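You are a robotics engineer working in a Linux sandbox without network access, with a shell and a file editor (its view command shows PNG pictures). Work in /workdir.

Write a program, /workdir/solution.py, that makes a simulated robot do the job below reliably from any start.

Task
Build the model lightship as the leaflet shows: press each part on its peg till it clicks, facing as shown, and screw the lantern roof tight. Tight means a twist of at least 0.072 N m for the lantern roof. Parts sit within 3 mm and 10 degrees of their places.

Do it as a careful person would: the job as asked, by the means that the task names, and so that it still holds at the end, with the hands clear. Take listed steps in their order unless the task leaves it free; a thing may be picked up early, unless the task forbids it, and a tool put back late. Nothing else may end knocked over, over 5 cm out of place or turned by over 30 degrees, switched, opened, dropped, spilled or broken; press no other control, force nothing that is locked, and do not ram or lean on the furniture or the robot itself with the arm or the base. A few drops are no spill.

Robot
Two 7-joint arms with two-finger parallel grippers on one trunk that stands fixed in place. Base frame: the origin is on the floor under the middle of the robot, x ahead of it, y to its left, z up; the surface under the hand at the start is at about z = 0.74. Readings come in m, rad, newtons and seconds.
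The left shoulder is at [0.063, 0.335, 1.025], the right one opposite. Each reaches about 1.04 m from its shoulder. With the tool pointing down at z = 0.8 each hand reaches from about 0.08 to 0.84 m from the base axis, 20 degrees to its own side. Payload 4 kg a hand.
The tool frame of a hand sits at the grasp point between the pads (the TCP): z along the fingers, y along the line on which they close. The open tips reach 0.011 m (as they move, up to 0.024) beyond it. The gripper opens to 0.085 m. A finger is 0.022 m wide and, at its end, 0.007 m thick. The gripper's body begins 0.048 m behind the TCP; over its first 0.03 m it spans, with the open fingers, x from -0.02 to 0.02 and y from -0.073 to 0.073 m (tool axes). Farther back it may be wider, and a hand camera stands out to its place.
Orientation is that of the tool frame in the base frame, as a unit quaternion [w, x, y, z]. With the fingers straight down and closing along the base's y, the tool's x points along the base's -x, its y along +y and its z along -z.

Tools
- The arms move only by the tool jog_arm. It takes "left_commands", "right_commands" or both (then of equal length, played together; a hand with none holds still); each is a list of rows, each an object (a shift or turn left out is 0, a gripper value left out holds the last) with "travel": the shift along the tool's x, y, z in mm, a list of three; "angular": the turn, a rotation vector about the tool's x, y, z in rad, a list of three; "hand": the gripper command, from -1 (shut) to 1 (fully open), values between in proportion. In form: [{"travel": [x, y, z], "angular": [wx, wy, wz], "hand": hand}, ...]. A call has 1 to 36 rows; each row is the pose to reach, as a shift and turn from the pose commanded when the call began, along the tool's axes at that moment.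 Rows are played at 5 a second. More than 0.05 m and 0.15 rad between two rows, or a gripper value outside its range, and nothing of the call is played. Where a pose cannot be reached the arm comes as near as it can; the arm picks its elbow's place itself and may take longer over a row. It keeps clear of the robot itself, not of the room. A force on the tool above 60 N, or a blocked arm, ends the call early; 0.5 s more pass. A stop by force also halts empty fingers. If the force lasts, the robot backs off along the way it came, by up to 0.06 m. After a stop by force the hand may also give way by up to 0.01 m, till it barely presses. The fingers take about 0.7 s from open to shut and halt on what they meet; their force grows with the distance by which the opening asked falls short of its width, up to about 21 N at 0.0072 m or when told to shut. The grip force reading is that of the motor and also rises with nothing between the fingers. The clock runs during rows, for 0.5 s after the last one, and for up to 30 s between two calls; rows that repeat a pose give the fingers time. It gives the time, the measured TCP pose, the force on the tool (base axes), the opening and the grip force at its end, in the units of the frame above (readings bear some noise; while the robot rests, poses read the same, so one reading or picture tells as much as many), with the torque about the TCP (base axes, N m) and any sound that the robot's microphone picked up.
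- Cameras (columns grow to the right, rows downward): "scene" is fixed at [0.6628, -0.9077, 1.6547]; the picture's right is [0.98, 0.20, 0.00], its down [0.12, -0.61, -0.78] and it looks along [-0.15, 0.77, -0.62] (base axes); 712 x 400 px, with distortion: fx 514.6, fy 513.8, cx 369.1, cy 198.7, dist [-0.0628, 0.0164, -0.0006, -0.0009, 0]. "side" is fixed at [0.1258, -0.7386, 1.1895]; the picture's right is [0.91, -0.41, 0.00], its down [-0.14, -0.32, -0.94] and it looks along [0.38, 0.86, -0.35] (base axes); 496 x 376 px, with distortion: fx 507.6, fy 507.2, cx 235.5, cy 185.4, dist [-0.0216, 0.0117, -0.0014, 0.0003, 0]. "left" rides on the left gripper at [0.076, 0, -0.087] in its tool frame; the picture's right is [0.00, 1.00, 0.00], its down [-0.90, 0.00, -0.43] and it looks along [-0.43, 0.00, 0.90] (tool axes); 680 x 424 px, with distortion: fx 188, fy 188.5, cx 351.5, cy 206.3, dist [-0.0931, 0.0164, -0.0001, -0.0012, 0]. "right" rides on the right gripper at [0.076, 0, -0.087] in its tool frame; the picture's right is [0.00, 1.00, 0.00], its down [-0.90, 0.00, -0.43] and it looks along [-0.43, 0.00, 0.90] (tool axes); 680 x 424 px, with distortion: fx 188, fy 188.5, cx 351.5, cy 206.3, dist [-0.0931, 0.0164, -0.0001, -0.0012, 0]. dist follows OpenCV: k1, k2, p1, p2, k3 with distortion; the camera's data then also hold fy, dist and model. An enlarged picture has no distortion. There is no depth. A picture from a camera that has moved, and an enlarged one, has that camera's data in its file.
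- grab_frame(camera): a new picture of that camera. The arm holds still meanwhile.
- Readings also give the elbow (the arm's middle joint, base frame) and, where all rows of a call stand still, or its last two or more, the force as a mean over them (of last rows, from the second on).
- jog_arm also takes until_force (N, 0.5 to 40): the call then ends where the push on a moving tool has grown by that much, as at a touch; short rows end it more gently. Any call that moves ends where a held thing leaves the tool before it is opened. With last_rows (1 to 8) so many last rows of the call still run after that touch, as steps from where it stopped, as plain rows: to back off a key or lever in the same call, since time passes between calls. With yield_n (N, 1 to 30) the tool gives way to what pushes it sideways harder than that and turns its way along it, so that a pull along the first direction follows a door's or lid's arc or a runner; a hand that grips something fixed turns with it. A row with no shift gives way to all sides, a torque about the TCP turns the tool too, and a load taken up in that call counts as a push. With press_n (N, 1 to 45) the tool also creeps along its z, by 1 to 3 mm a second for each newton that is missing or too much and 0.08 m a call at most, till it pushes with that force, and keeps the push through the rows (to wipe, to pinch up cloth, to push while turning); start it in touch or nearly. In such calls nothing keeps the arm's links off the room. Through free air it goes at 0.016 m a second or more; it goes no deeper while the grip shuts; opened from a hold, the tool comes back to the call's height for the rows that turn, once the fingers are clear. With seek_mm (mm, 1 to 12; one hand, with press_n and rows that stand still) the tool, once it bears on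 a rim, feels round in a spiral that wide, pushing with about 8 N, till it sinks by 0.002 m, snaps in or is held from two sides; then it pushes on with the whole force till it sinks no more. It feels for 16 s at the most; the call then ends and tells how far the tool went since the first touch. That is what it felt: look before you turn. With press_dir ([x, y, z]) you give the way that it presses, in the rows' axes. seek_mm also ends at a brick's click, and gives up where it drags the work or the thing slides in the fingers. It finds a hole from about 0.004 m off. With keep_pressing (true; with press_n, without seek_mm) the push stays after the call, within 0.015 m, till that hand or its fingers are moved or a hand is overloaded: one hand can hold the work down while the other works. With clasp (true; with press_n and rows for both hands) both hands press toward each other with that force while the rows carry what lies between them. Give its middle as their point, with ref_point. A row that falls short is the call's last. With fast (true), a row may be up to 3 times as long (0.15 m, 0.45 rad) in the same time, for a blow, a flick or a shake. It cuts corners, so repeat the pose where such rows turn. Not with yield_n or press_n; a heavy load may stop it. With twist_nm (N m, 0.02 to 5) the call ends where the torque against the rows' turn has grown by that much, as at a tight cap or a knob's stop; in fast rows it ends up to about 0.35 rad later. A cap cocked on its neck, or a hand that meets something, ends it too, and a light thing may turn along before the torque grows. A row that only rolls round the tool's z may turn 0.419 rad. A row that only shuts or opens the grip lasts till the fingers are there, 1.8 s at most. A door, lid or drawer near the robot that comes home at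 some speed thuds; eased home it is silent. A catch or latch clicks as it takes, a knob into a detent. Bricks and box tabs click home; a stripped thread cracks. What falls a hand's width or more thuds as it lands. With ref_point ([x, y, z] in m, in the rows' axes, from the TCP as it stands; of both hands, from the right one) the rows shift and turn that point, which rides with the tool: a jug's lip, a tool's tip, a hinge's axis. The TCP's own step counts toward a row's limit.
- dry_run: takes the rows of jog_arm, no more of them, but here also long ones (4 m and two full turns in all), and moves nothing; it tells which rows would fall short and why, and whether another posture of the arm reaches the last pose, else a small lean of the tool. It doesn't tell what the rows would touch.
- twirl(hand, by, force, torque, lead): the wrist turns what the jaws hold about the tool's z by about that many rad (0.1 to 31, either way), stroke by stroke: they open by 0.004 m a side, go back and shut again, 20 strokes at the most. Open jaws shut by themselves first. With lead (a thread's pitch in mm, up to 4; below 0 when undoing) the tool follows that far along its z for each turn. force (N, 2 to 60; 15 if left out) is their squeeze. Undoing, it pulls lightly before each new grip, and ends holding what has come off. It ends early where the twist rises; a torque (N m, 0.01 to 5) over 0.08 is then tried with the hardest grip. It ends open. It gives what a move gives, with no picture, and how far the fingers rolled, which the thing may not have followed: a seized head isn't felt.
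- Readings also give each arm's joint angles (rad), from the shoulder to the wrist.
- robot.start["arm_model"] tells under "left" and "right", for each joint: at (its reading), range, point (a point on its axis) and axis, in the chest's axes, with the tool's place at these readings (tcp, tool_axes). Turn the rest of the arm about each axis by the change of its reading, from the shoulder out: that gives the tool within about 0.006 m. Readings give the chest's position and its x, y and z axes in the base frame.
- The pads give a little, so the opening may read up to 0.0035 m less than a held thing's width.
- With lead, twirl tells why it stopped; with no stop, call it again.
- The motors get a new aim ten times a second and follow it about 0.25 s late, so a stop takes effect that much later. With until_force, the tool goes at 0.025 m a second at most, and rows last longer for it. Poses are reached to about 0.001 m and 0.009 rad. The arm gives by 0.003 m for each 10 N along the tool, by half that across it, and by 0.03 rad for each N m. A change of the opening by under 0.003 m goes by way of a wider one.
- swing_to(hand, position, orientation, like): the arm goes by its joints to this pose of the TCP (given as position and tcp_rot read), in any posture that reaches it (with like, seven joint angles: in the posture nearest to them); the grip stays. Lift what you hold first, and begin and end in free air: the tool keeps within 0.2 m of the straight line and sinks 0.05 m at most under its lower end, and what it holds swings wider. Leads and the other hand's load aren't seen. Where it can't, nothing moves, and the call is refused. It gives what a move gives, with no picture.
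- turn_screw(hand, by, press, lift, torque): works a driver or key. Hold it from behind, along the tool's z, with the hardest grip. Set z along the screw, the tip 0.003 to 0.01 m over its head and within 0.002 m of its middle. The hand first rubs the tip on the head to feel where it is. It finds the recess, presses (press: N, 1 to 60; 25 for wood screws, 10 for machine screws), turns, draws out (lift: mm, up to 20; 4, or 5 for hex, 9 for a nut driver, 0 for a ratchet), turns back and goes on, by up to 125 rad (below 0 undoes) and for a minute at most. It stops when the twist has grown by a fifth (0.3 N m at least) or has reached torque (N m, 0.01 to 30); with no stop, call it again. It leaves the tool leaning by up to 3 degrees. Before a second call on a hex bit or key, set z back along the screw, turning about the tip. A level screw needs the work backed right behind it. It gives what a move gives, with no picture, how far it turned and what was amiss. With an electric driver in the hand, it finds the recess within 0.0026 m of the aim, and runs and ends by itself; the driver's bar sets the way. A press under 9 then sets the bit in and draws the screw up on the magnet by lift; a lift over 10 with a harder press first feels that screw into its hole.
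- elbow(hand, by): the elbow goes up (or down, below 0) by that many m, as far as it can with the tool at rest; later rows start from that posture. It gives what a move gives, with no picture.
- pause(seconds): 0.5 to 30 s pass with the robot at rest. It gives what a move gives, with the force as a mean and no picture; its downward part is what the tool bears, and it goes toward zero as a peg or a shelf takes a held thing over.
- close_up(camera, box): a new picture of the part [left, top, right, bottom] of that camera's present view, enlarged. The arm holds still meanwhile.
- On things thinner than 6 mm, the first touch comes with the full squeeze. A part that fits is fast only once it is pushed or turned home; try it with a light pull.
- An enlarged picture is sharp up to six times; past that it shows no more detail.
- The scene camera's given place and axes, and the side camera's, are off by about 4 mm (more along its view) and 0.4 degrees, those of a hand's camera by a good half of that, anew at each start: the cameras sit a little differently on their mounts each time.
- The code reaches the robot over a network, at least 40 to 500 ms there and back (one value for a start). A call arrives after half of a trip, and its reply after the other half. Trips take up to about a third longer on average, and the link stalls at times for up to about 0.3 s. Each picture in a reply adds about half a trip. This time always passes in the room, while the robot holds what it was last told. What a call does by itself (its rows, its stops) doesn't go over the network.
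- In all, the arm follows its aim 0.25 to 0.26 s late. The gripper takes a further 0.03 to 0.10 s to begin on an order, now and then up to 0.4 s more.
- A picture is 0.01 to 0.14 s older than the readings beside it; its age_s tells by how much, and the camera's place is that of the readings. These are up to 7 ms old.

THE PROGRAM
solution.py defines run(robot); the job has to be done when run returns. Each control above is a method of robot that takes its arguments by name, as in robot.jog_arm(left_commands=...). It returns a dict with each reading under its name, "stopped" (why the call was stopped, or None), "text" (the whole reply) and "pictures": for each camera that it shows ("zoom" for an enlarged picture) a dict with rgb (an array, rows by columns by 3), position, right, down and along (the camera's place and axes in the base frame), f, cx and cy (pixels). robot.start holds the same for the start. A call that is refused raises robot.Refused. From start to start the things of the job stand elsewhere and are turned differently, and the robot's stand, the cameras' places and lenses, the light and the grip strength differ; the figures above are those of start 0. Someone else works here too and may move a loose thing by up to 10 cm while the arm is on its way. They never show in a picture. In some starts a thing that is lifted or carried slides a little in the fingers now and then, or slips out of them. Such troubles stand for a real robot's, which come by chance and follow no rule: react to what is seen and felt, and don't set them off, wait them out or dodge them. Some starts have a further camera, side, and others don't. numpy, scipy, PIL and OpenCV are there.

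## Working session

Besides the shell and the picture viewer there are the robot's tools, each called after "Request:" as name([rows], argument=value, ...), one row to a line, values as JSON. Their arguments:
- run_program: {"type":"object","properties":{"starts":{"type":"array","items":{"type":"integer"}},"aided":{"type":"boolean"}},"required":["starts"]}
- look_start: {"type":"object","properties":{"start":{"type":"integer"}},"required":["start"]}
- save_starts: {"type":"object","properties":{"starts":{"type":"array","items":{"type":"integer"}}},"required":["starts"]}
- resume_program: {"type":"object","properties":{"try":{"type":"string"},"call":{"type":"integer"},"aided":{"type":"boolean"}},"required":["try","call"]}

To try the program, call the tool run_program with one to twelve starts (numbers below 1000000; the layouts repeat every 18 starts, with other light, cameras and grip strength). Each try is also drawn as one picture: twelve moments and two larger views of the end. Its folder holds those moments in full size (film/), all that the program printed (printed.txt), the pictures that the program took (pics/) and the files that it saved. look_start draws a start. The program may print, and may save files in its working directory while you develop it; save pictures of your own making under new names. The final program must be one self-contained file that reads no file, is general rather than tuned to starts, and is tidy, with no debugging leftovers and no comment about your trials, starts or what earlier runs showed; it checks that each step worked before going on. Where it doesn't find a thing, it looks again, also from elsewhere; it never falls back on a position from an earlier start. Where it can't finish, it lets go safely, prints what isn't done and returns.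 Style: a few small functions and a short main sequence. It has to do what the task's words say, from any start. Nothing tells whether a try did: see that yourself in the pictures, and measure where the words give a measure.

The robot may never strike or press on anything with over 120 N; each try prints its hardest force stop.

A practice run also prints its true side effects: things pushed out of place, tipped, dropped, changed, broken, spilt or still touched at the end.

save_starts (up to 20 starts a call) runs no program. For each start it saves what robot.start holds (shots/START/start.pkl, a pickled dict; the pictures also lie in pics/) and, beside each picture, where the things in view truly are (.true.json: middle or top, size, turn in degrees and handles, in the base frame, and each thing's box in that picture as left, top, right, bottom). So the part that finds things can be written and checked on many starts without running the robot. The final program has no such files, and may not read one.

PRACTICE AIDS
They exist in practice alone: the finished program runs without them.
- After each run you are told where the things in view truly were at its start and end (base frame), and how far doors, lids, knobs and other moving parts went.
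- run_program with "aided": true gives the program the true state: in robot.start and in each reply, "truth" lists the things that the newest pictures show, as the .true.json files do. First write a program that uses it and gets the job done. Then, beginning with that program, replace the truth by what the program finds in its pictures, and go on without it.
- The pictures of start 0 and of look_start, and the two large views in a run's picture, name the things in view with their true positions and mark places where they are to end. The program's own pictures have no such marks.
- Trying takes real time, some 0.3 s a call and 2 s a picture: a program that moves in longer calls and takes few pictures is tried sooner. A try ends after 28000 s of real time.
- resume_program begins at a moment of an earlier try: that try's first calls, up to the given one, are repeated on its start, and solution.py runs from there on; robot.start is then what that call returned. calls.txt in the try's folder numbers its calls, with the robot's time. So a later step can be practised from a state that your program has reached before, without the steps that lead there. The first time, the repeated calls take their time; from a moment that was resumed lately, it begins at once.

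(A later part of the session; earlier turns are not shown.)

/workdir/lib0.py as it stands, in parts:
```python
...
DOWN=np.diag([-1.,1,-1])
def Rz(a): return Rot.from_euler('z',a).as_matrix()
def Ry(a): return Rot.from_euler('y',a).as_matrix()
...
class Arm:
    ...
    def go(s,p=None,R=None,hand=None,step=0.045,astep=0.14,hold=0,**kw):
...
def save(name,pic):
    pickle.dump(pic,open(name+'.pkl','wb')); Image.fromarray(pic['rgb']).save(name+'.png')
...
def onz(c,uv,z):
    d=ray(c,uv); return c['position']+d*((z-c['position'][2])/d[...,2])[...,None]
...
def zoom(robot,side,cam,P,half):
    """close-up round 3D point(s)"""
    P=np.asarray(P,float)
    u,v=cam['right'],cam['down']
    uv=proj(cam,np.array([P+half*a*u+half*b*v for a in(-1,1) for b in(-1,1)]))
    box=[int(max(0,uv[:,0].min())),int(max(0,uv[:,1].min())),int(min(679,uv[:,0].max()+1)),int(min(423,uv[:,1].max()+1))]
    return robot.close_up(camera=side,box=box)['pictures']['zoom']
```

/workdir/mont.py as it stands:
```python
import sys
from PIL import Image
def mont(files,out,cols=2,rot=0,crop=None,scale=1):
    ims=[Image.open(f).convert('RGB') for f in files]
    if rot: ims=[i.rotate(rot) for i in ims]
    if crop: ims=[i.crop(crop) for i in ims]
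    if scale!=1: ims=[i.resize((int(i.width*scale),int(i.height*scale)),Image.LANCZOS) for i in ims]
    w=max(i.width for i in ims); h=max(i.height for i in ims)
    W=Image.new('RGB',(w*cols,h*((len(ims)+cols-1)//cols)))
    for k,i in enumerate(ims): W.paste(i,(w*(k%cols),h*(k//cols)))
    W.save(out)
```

Request:
run_program(starts=[0], aided=true)

```text
start 0: the program ran to its end; ended at 22 s after 26 calls; force stops 0; side effects: none; picture: runs/004_start0/film.png
truly, at the start (base frame, m): lightship hull middle [0.554, 0.11, 0.771], turned -88.0 degrees; railed gallery middle [0.716, -0.142, 0.746], turned -119.0 degrees; beacon lens middle [0.488, -0.234, 0.749], turned -159.0 degrees; lantern sleeve middle [0.403, 0.023, 0.753], turned -96.0 degrees; deckhouse middle [0.414, 0.181, 0.755], turned -28.0 degrees; windlass middle [0.548, 0.436, 0.75], turned -2.0 degrees; lifeboat middle [0.332, -0.018, 0.747], turned 72.0 degrees; lifeboat middle [0.361, 0.369, 0.747], turned 50.0 degrees; ventilator middle [0.298, 0.302, 0.757], turned -33.0 degrees; ventilator middle [0.381, -0.02, 0.757], turned -178.0 degrees; wheelhouse middle [0.394, -0.075, 0.751], turned -42.0 degrees; ship funnel middle [0.438, 0.379, 0.761], turned -124.0 degrees; fog horn middle [0.494, 0.464, 0.757], turned -177.0 degrees; light tower middle [0.412, 0.26, 0.793], turned -27.0 degrees; lantern roof middle [0.297, 0.114, 0.752], turned 37.0 degrees; mast middle [0.493, -0.19, 0.8], turned -90.0 degrees
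truly, at the end (base frame, m): lightship hull middle [0.554, 0.11, 0.771], turned -88.0 degrees; railed gallery middle [0.716, -0.142, 0.746], turned -119.0 degrees; beacon lens middle [0.488, -0.234, 0.749], turned -159.0 degrees; lantern sleeve middle [0.403, 0.023, 0.753], turned -96.0 degrees; deckhouse middle [0.414, 0.181, 0.755], turned -28.0 degrees; windlass middle [0.548, 0.436, 0.75], turned -2.0 degrees; lifeboat middle [0.332, -0.018, 0.747], turned 72.0 degrees; lifeboat middle [0.361, 0.369, 0.747], turned 50.0 degrees; ventilator middle [0.298, 0.302, 0.757], turned -33.0 degrees; ventilator middle [0.381, -0.02, 0.757], turned -178.0 degrees; wheelhouse middle [0.394, -0.075, 0.751], turned -42.0 degrees; ship funnel middle [0.438, 0.379, 0.761], turned -124.0 degrees; fog horn middle [0.494, 0.464, 0.757], turned -177.0 degrees; light tower middle [0.412, 0.26, 0.793], turned -27.0 degrees; lantern roof middle [0.297, 0.114, 0.752], turned 37.0 degrees; mast middle [0.493, -0.19, 0.8], turned -90.0 degrees
[{'name': 'lightship hull', 'centre': [0.554, 0.11, 0.771], 'size': [0.42, 0.135, 0.062], 'yaw': -88.0, 'tilt': 0, 'foot_top_z': [0.74, 0.802]}, {'name': 'railed gallery', 'centre': [0.716, -0.142, 0.746], 'size': [0.046, 0.046, 0.012], 'yaw': -119.0, 'tilt': 0, 'foot_top_z': [0.74, 0.752]}, {'name': 'beacon lens', 'centre': [0.488, -0.234, 0.749], 'size': [0.015, 0.015, 0.019], 'yaw': -159.0, 'tilt': 0, 'foot_top_z': [0.74, 0.759]}, {'name': 'lantern sleeve', 'centre': [0.403, 0.023, 0.753], 'size': [0.025, 0.025, 0.026], 'yaw': -96.0, 'tilt': 0, 'foot_top_z': [0.74, 0.766]}, {'name': 'deckhouse', 'centre': [0.414, 0.181, 0.755], 'size': [0.084, 0.04, 0.03], 'yaw': -28.0, 'tilt': 0, 'foot_top_z': [0.74, 0.77]}, {'name': 'windlass', 'centre': [0.548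, 0.436, 0.75], 'size': [0.016, 0.024, 0.02], 'yaw': -2.0, 'tilt': 0, 'foot_top_z': [0.74, 0.761]}, {'name': 'lifeboat', 'centre': [0.332, -0.018, 0.747], 'size': [0.045, 0.016, 0.015], 'yaw': 72.0, 'tilt': 0, 'foot_top_z': [0.74, 0.755]}, {'name': 'lifeboat', 'centre': [0.361, 0.369, 0.747], 'size': [0.045, 0.016, 0.015], 'yaw': 50.0, 'tilt': 0, 'foot_top_z': [0.74, 0.755]}, {'name': 'ventilator', 'centre': [0.298, 0.302, 0.757], 'size': [0.014, 0.016, 0.034], 'yaw': -33.0, 'tilt': 0, 'foot_top_z': [0.74, 0.774]}, {'name': 'ventilator', 'centre': [0.381, -0.02, 0.757], 'size': [0.014, 0.016, 0.034], 'yaw': -178.0, 'tilt': 0, 'foot_top_z': [0.74, 0.774]}, {'name': 'wheelhouse', 'centre': [0.394, -0.075, 0.751], 'size': [0.026, 0.034, 0.022], 'yaw': -42.0, 'tilt': 0, 'foot_top_z': [0.74, 0.762]}, {'name': 'ship funnel', 'centre': [0.438, 0.379, 0.761], 'size': [0.019, 0.019, 0.042], 'yaw': -124.0, 'tilt': 0, 'foot_top_z': [0.74, 0.782]}, {'name': 'fog horn', 'centre': [0.494, 0.464, 0.757], 'size': [0.019, 0.018, 0.035], 'yaw': -177.0, 'tilt': 0, 'foot_top_z': [0.74, 0.775]}, {'name': 'light tower', 'centre': [0.412, 0.26, 0.793], 'size': [0.03, 0.03, 0.107], 'yaw': -27.0, 'tilt': 0, 'foot_top_z': [0.74, 0.847]}, {'name': 'lantern roof', 'centre': [0.297, 0.114, 0.752], 'size': [0.03, 0.03, 0.024], 'yaw': 37.0, 'tilt': 0, 'foot_top_z': [0.74, 0.764]}, {'name': 'mast', 'centre': [0.493, -0.19, 0.8], 'size': [0.014, 0.014, 0.108], 'yaw': -90.0, 'tilt': 0, 'foot_top_z': [0.746, 0.854]}]
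```

```bash
cd /workdir; python3 -c "
from mont import *
mont([f'runs/004_start0/p{i}.png' for i in range(4)],'v/t.png',2,180)
mont([f'runs/004_start0/z{i}.png' for i in range(4)]+[f'runs/004_start0/h{i}.png' for i in (0,3)],'v/t2.png',2,180)"
```

```text
(no output)
```

View /workdir/v/t.png

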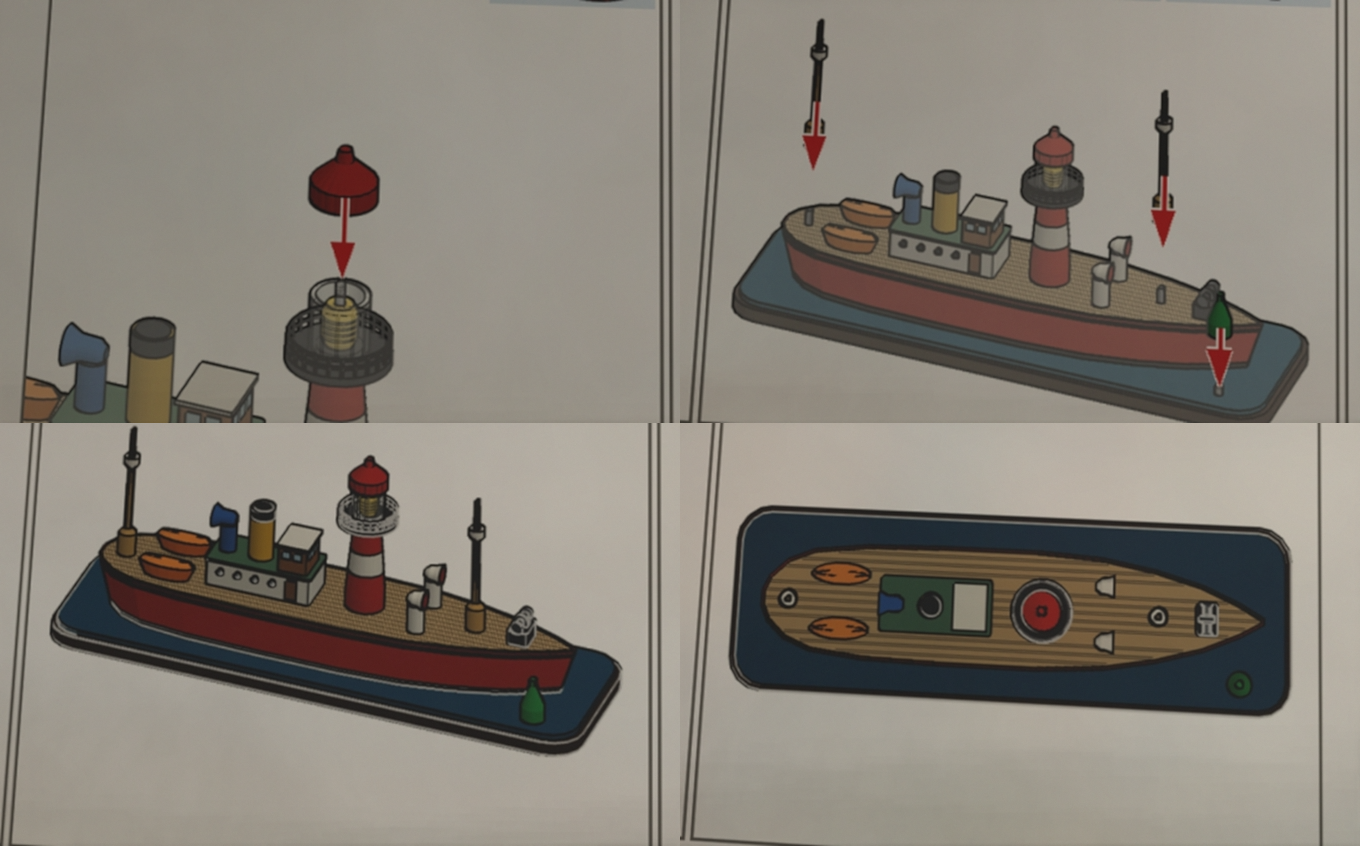

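View /workdir/v/t2.png

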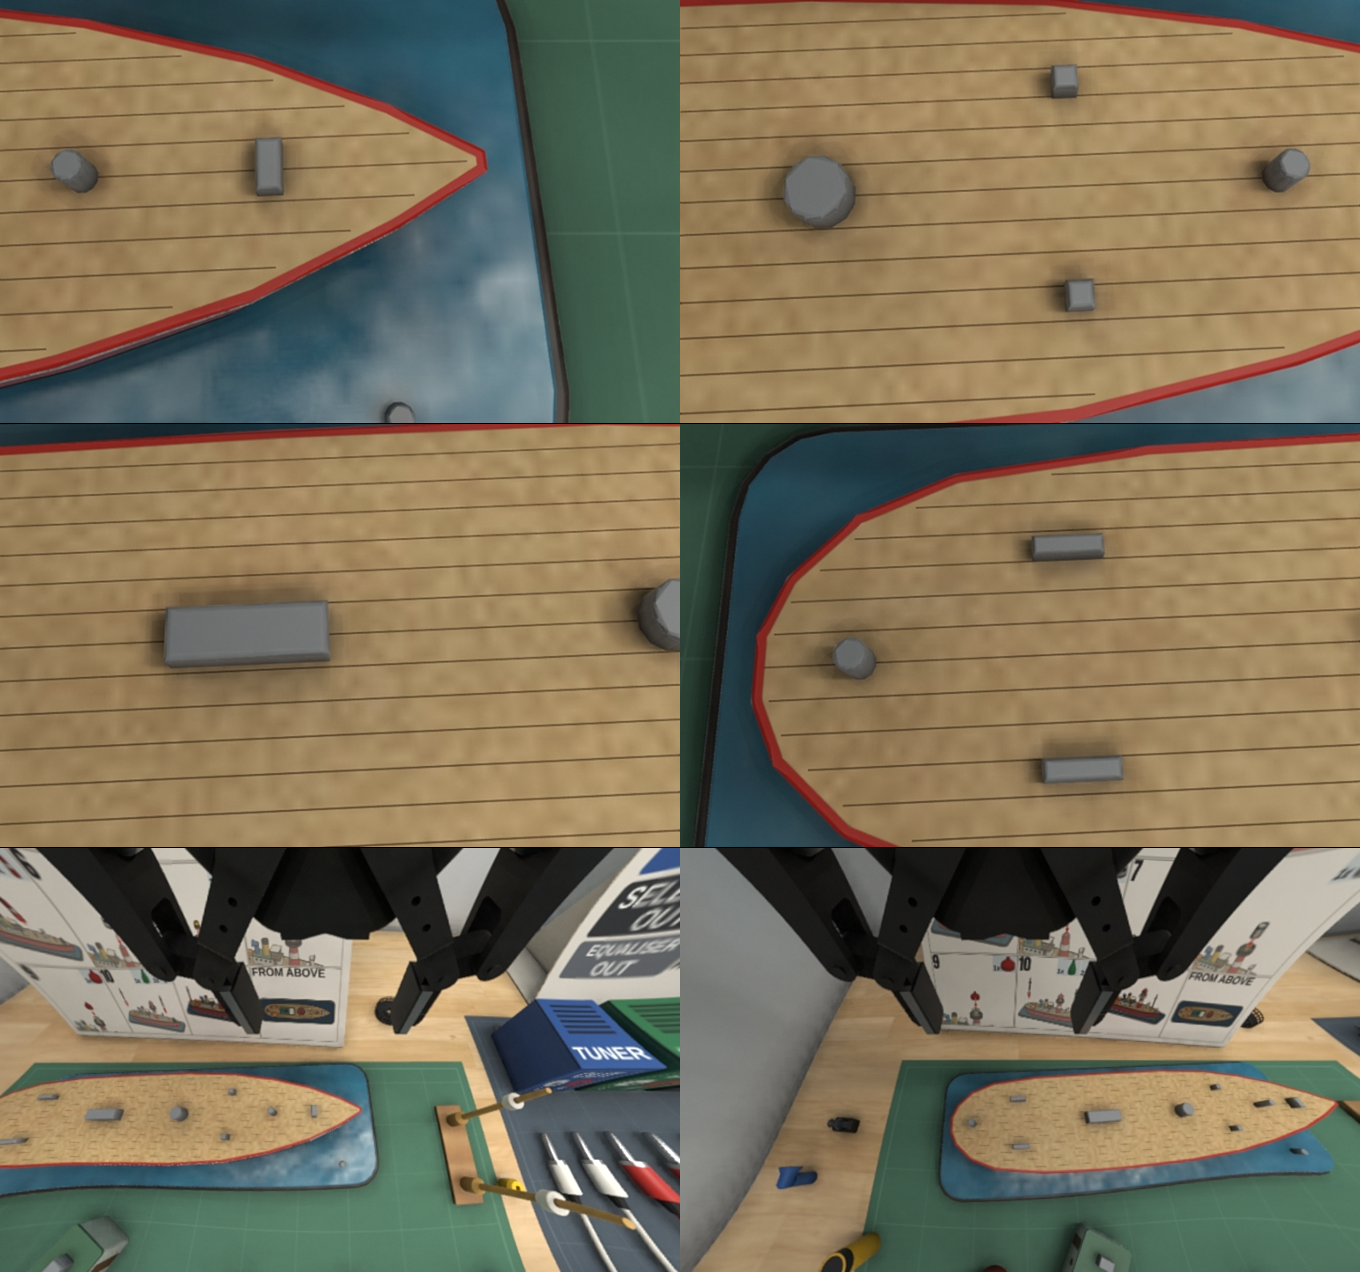

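```bash
cd /workdir; cat lib0.py > solution.py; cat >> solution.py <<'EOF'
def run(robot):
    A={'right':Arm(robot,'right'),'left':Arm(robot,'left')}
    T=[(t['name'].replace(' ','_'),np.array(t['centre']),max(t['size'])) for t in robot.start['truth'][1:]]
    T.append(('buoy',onz(robot.start['pictures']['scene'],(322,305),0.752),0.03))
    print(T[-1])
    A['right'].go([0.45,-0.4,1.05])
    for side in ('left','right'):
        a=A[side]
        for i,(n,c,s) in enumerate(T):
            if (c[1]>0.1)!=(side=='left'): continue
            for k,(dx,dy) in enumerate([(0.076,0.0),(0.16,0.0),(-0.01,0.0),(0.076,0.09),(0.076,-0.09)]):
                p=[c[0]+dx,c[1]+dy,0.88]
                if p[0]>0.63 or p[1]>0.48: continue
                a.go(p,DOWN)
                cam=robot.grab_frame(camera=side)['pictures'][side]
                save(f'{n}{i}_{k}',zoom(robot,side,cam,c,s*0.55))
        a.go([0.4,0.4 if side=='left' else -0.4,1.05])
EOF
```

```text
(no output)
```

Request:
run_program(starts=[0], aided=true)

```text
start 0: the program ran to its end; ended at 161 s after 210 calls; force stops 0; side effects: none; picture: runs/005_start0/film.png
truly, at the start (base frame, m): lightship hull middle [0.554, 0.11, 0.771], turned -88.0 degrees; railed gallery middle [0.716, -0.142, 0.746], turned -119.0 degrees; beacon lens middle [0.488, -0.234, 0.749], turned -159.0 degrees; lantern sleeve middle [0.403, 0.023, 0.753], turned -96.0 degrees; deckhouse middle [0.414, 0.181, 0.755], turned -28.0 degrees; windlass middle [0.548, 0.436, 0.75], turned -2.0 degrees; lifeboat middle [0.332, -0.018, 0.747], turned 72.0 degrees; lifeboat middle [0.361, 0.369, 0.747], turned 50.0 degrees; ventilator middle [0.298, 0.302, 0.757], turned -33.0 degrees; ventilator middle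 [0.381, -0.02, 0.757], turned -178.0 degrees; wheelhouse middle [0.394, -0.075, 0.751], turned -42.0 degrees; ship funnel middle [0.438, 0.379, 0.761], turned -124.0 degrees; fog horn middle [0.494, 0.464, 0.757], turned -177.0 degrees; light tower middle [0.412, 0.26, 0.793], turned -27.0 degrees; lantern roof middle [0.297, 0.114, 0.752], turned 37.0 degrees; mast middle [0.493, -0.19, 0.8], turned -90.0 degrees
truly, at the end (base frame, m): lightship hull middle [0.554, 0.11, 0.771], turned -88.0 degrees; railed gallery middle [0.716, -0.142, 0.746], turned -119.0 degrees; beacon lens middle [0.488, -0.234, 0.749], turned -159.0 degrees; lantern sleeve middle [0.403, 0.023, 0.753], turned -96.0 degrees; deckhouse middle [0.414, 0.181, 0.755], turned -28.0 degrees; windlass middle [0.548, 0.436, 0.75], turned -2.0 degrees; lifeboat middle [0.332, -0.018, 0.747], turned 72.0 degrees; lifeboat middle [0.361, 0.369, 0.747], turned 50.0 degrees; ventilator middle [0.298, 0.302, 0.757], turned -33.0 degrees; ventilator middle [0.381, -0.02, 0.757], turned -178.0 degrees; wheelhouse middle [0.394, -0.075, 0.751], turned -42.0 degrees; ship funnel middle [0.438, 0.379, 0.761], turned -124.0 degrees; fog horn middle [0.494, 0.464, 0.757], turned -177.0 degrees; light tower middle [0.412, 0.26, 0.793], turned -27.0 degrees; lantern roof middle [0.297, 0.114, 0.752], turned 37.0 degrees; mast middle [0.493, -0.19, 0.8], turned -90.0 degrees
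('buoy', array([ 0.41128142, -0.18742318,  0.752     ]), 0.03)
```

```bash
cd /workdir; ls runs/005_start0/*.png | xargs -n1 basename | tr '\n' ' '; python3 -c "
from mont import *
import glob
fs=sorted(glob.glob('runs/005_start0/*_[0-4].png'))
def sel(ns): 
    return [f for n in ns for f in fs if f.split('/')[-1].startswith(n)]
mont(sel(['beacon','buoy','lantern_r','lantern_s']),'v/t.png',5,180,(130,0,550,423),0.7)
mont(sel(['deck','fog','wheel','windl']),'v/t2.png',5,180,(130,0,550,423),0.7)
mont(sel(['life','vent']),'v/t3.png',5,180,(130,0,550,423),0.7)
mont(sel(['light','mast','ship','rail']),'v/t4.png',5,180,(130,0,550,423),0.7)
"
```

```text
beacon_lens1_0.png beacon_lens1_2.png beacon_lens1_3.png beacon_lens1_4.png buoy15_0.png buoy15_1.png buoy15_2.png buoy15_3.png buoy15_4.png deckhouse3_0.png deckhouse3_1.png deckhouse3_2.png deckhouse3_3.png deckhouse3_4.png film.png fog_horn11_0.png fog_horn11_2.png fog_horn11_4.png lantern_roof13_0.png lantern_roof13_1.png lantern_roof13_2.png lantern_roof13_3.png lantern_roof13_4.png lantern_sleeve2_0.png lantern_sleeve2_1.png lantern_sleeve2_2.png lantern_sleeve2_3.png lantern_sleeve2_4.png lifeboat5_0.png lifeboat5_1.png lifeboat5_2.png lifeboat5_3.png lifeboat5_4.png lifeboat6_0.png lifeboat6_1.png lifeboat6_2.png lifeboat6_3.png lifeboat6_4.png light_tower12_0.png light_tower12_1.png light_tower12_2.png light_tower12_3.png light_tower12_4.png mast14_0.png mast14_2.png mast14_3.png mast14_4.png ship_funnel10_0.png ship_funnel10_1.png ship_funnel10_2.png ship_funnel10_3.png ship_funnel10_4.png ventilator7_0.png ventilator7_1.png ventilator7_2.png ventilator7_3.png ventilator7_4.png ventilator8_0.png ventilator8_1.png ventilator8_2.png ventilator8_3.png ventilator8_4.png wheelhouse9_0.png wheelhouse9_1.png wheelhouse9_2.png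 wheelhouse9_3.png wheelhouse9_4.png windlass4_0.png windlass4_2.png windlass4_4.png 
```

View /workdir/v/t.png

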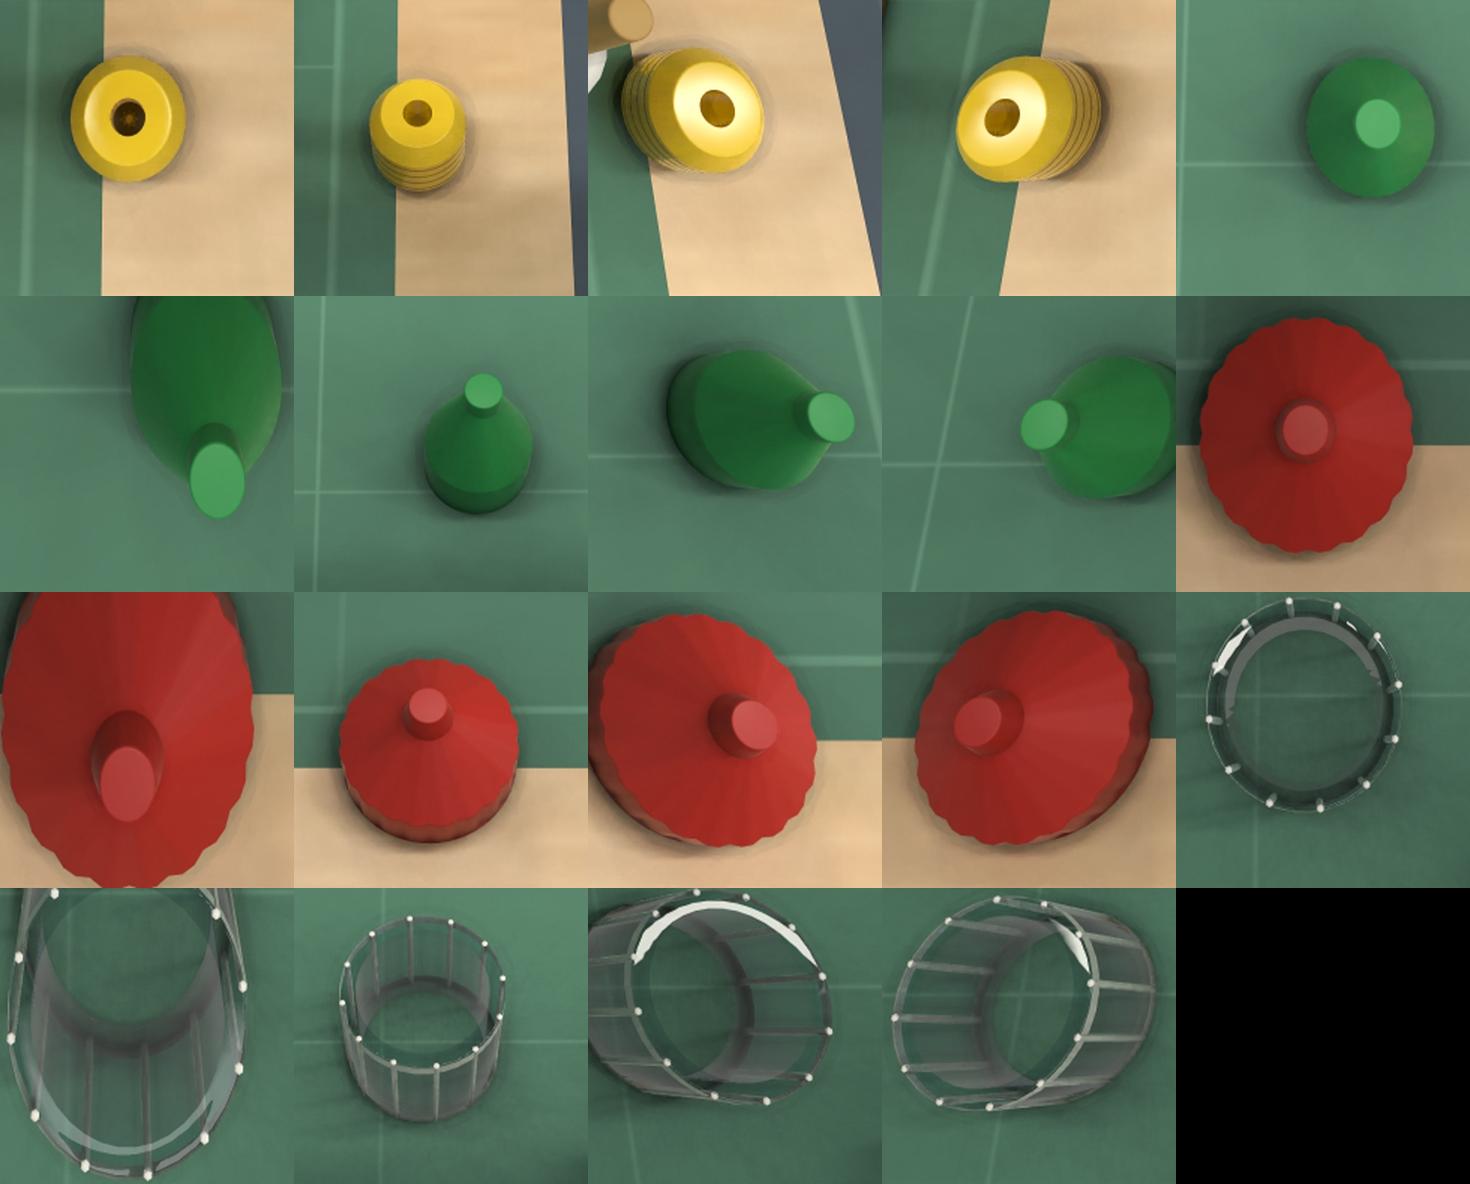

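View /workdir/v/t2.png

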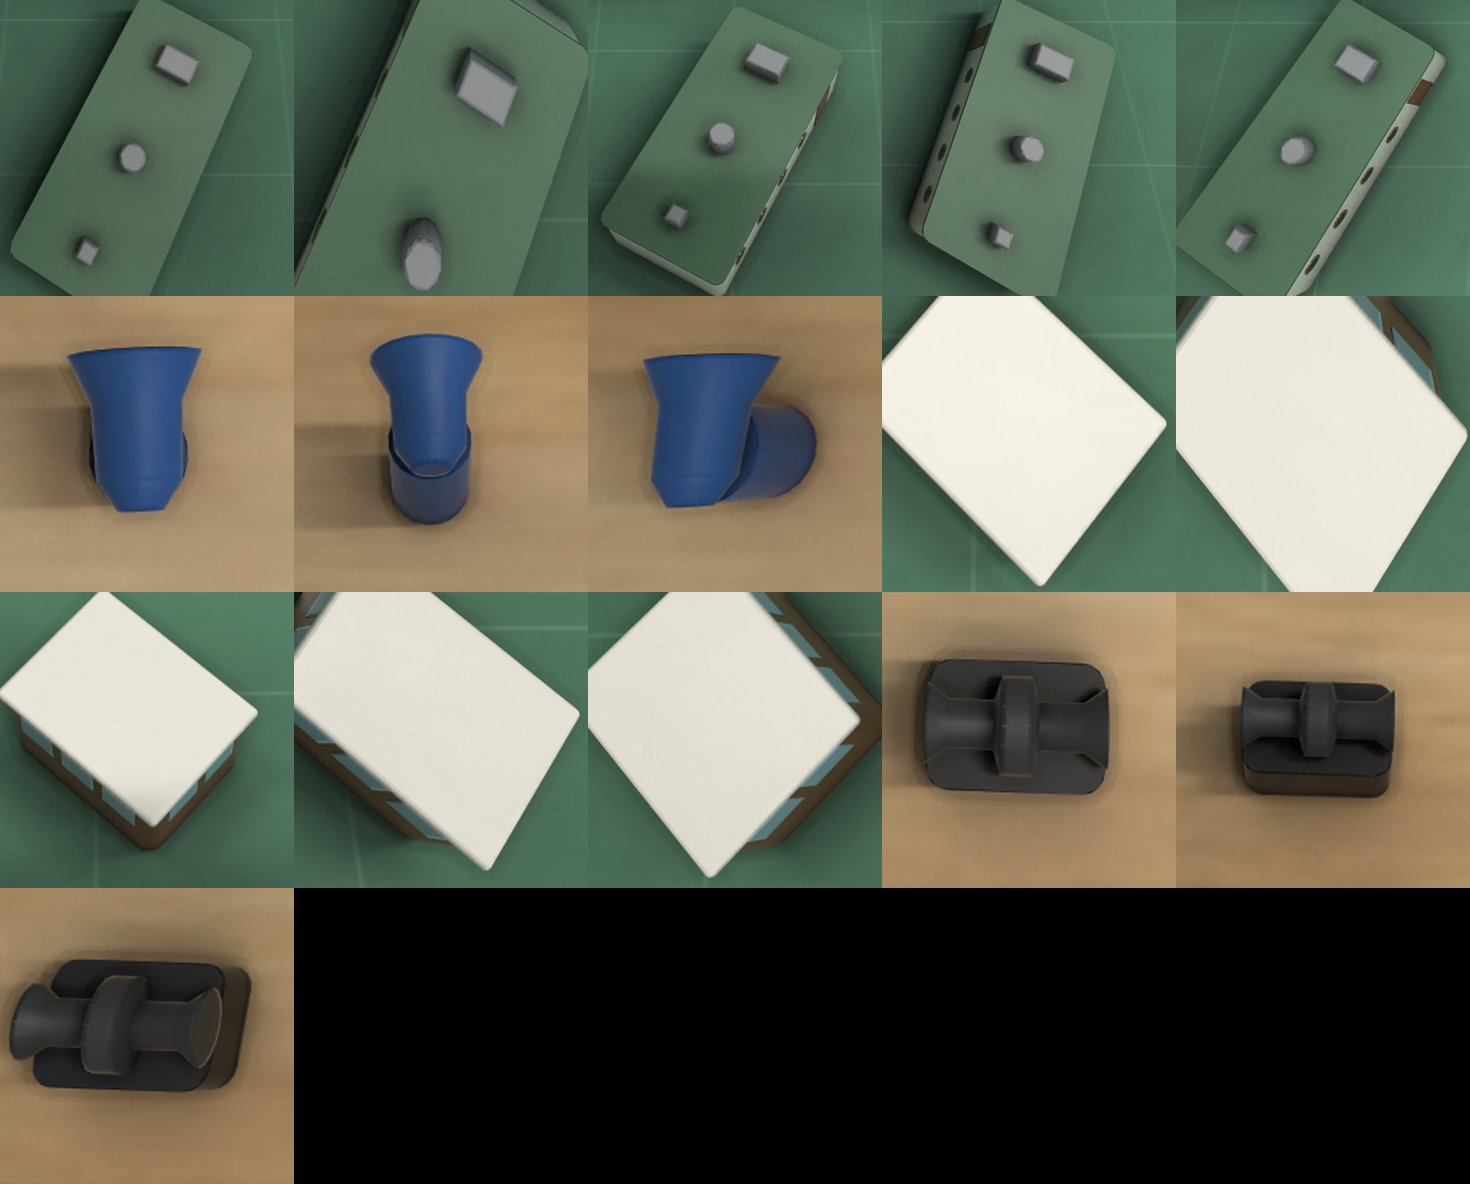

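View /workdir/v/t3.png

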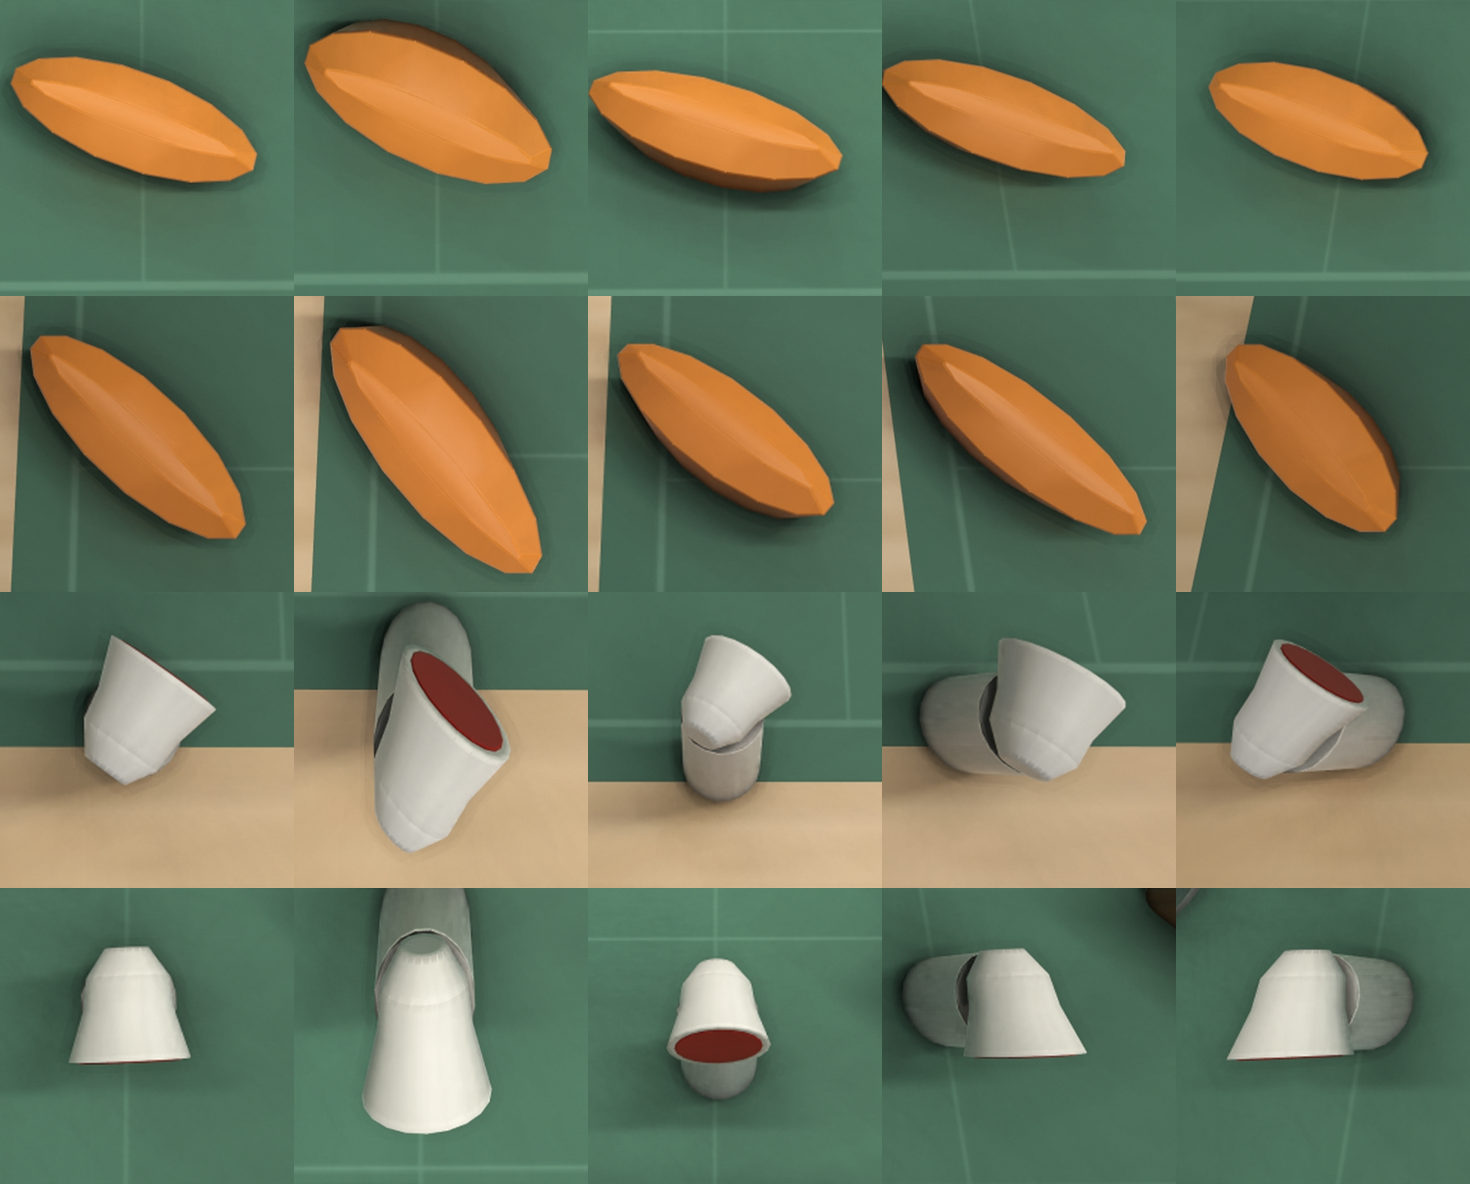

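View /workdir/v/t4.png

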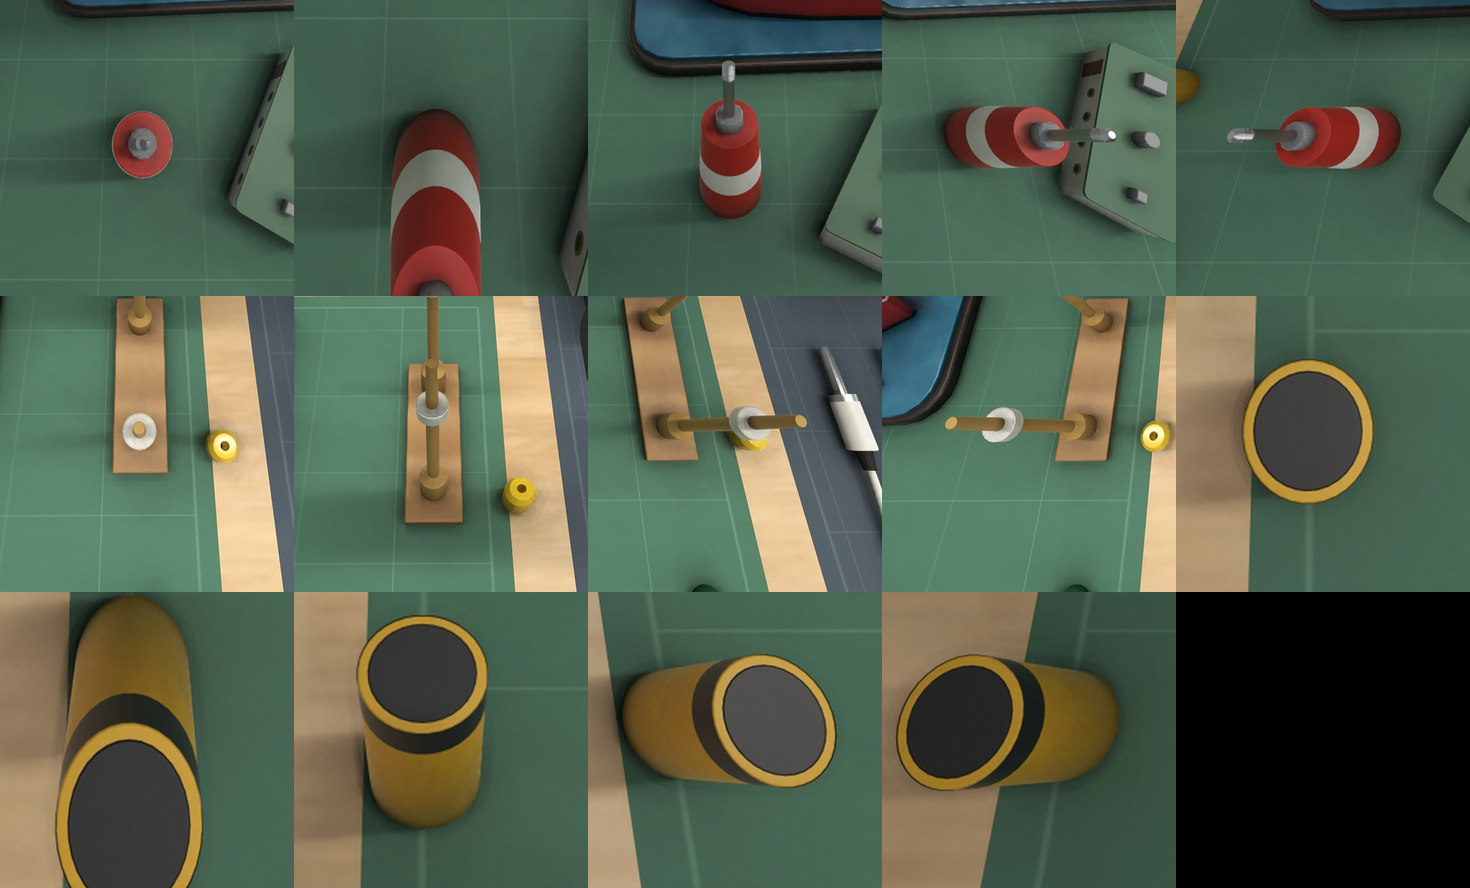

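```bash
cd /workdir; cat >> lib0.py <<'EOF'
def tool(psi,tilt=0.): return Rz(psi-np.pi)@DOWN@Ry(tilt)
class Arm2(Arm):
    psi=np.pi; tilt=0.
    def to(s,p=None,psi=None,tilt=None,hand=None,step=0.045,astep=0.14,hold=0,**kw):
        p=s.p if p is None else np.array(p,float); psi=s.psi if psi is None else psi; tilt=s.tilt if tilt is None else tilt
        n=int(max(1,np.ceil(np.linalg.norm(p-s.p)/step),np.ceil(np.hypot(psi-s.psi,tilt-s.tilt)/astep)))
        if n+hold>36 or abs(psi-s.psi)>3.0:
            s.to((p+s.p)/2,(psi+s.psi)/2,(tilt+s.tilt)/2,hand,step,astep); return s.to(p,psi,tilt,hand,step,astep,hold,**kw)
        rows=[]
        for k in list(range(1,n+1))+[n]*hold:
            f=k/n; R=tool(s.psi+f*(psi-s.psi),s.tilt+f*(tilt-s.tilt))
            rows.append({'travel':(s.R.T@(p-s.p)*1000*f).tolist(),'angular':Rot.from_matrix(s.R.T@R).as_rotvec().tolist()})
            if hand is not None: rows[-1]['hand']=hand
        out=s.r.jog_arm(**{s.side+'_commands':rows},**kw); s.last=out
        s.p,s.psi,s.tilt,s.R=p,psi,tilt,tool(psi,tilt)
        if out['stopped']:
            print('STOP',out['stopped']); s.p=np.array(out[s.side+'_position'])
        return out
def rd(out,side): return {k:v for k,v in out.items() if k.startswith(side) or k=='t'}
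EOF
cat lib0.py > solution.py; cat >> solution.py <<'EOF'
def run(robot):
    t0=time.time()
    A={'right':Arm2(robot,'right'),'left':Arm2(robot,'left')}
    hull=robot.start['truth'][0]; H=np.array(hull['centre']); print(hull)
    data=[]
    def shot(a,P,half,tag):
        out=robot.close_up(camera=a.side,box=P) if half is None else None
        if out is None:
            cam=robot.grab_frame(camera=a.side)['pictures'][a.side]
            z=zoom(robot,a.side,cam,P,half)
        else: z=out['pictures']['zoom']
        data.append((tag,a.side,z,rd(a.last,a.side),a.p.copy(),a.psi,a.tilt))
    A['right'].to([0.36,-0.36,1.06],0.0); A['left'].to([0.36,0.33,1.06],0.0)
    for side,ys in (('left',(0.34,0.09)),('right',(-0.2,))):
        a=A[side]
        for y in ys:
            for x in (0.30,0.47,0.64):
                o=a.to([x,y,1.06],0.0,hold=1); print(side,a.p,o[side+'_position'],o[side+'_tcp_rot'],o[side+'_joint angles'],o[side+'_elbow'])
                shot(a,[251,50,451,175],None,'survey')
            if y==0.09:
                a.to([H[0]-0.04,H[1]-0.14,0.95],-np.pi/2,0)
                shot(a,[0,0,679,423],None,'leaf')
        a.to([0.36,0.33 if side=='left' else -0.36,1.06],0.0)
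    pickle.dump(data,open('data.pkl','wb'))
    print(time.time()-t0)
EOF
```

```text
(no output)
```

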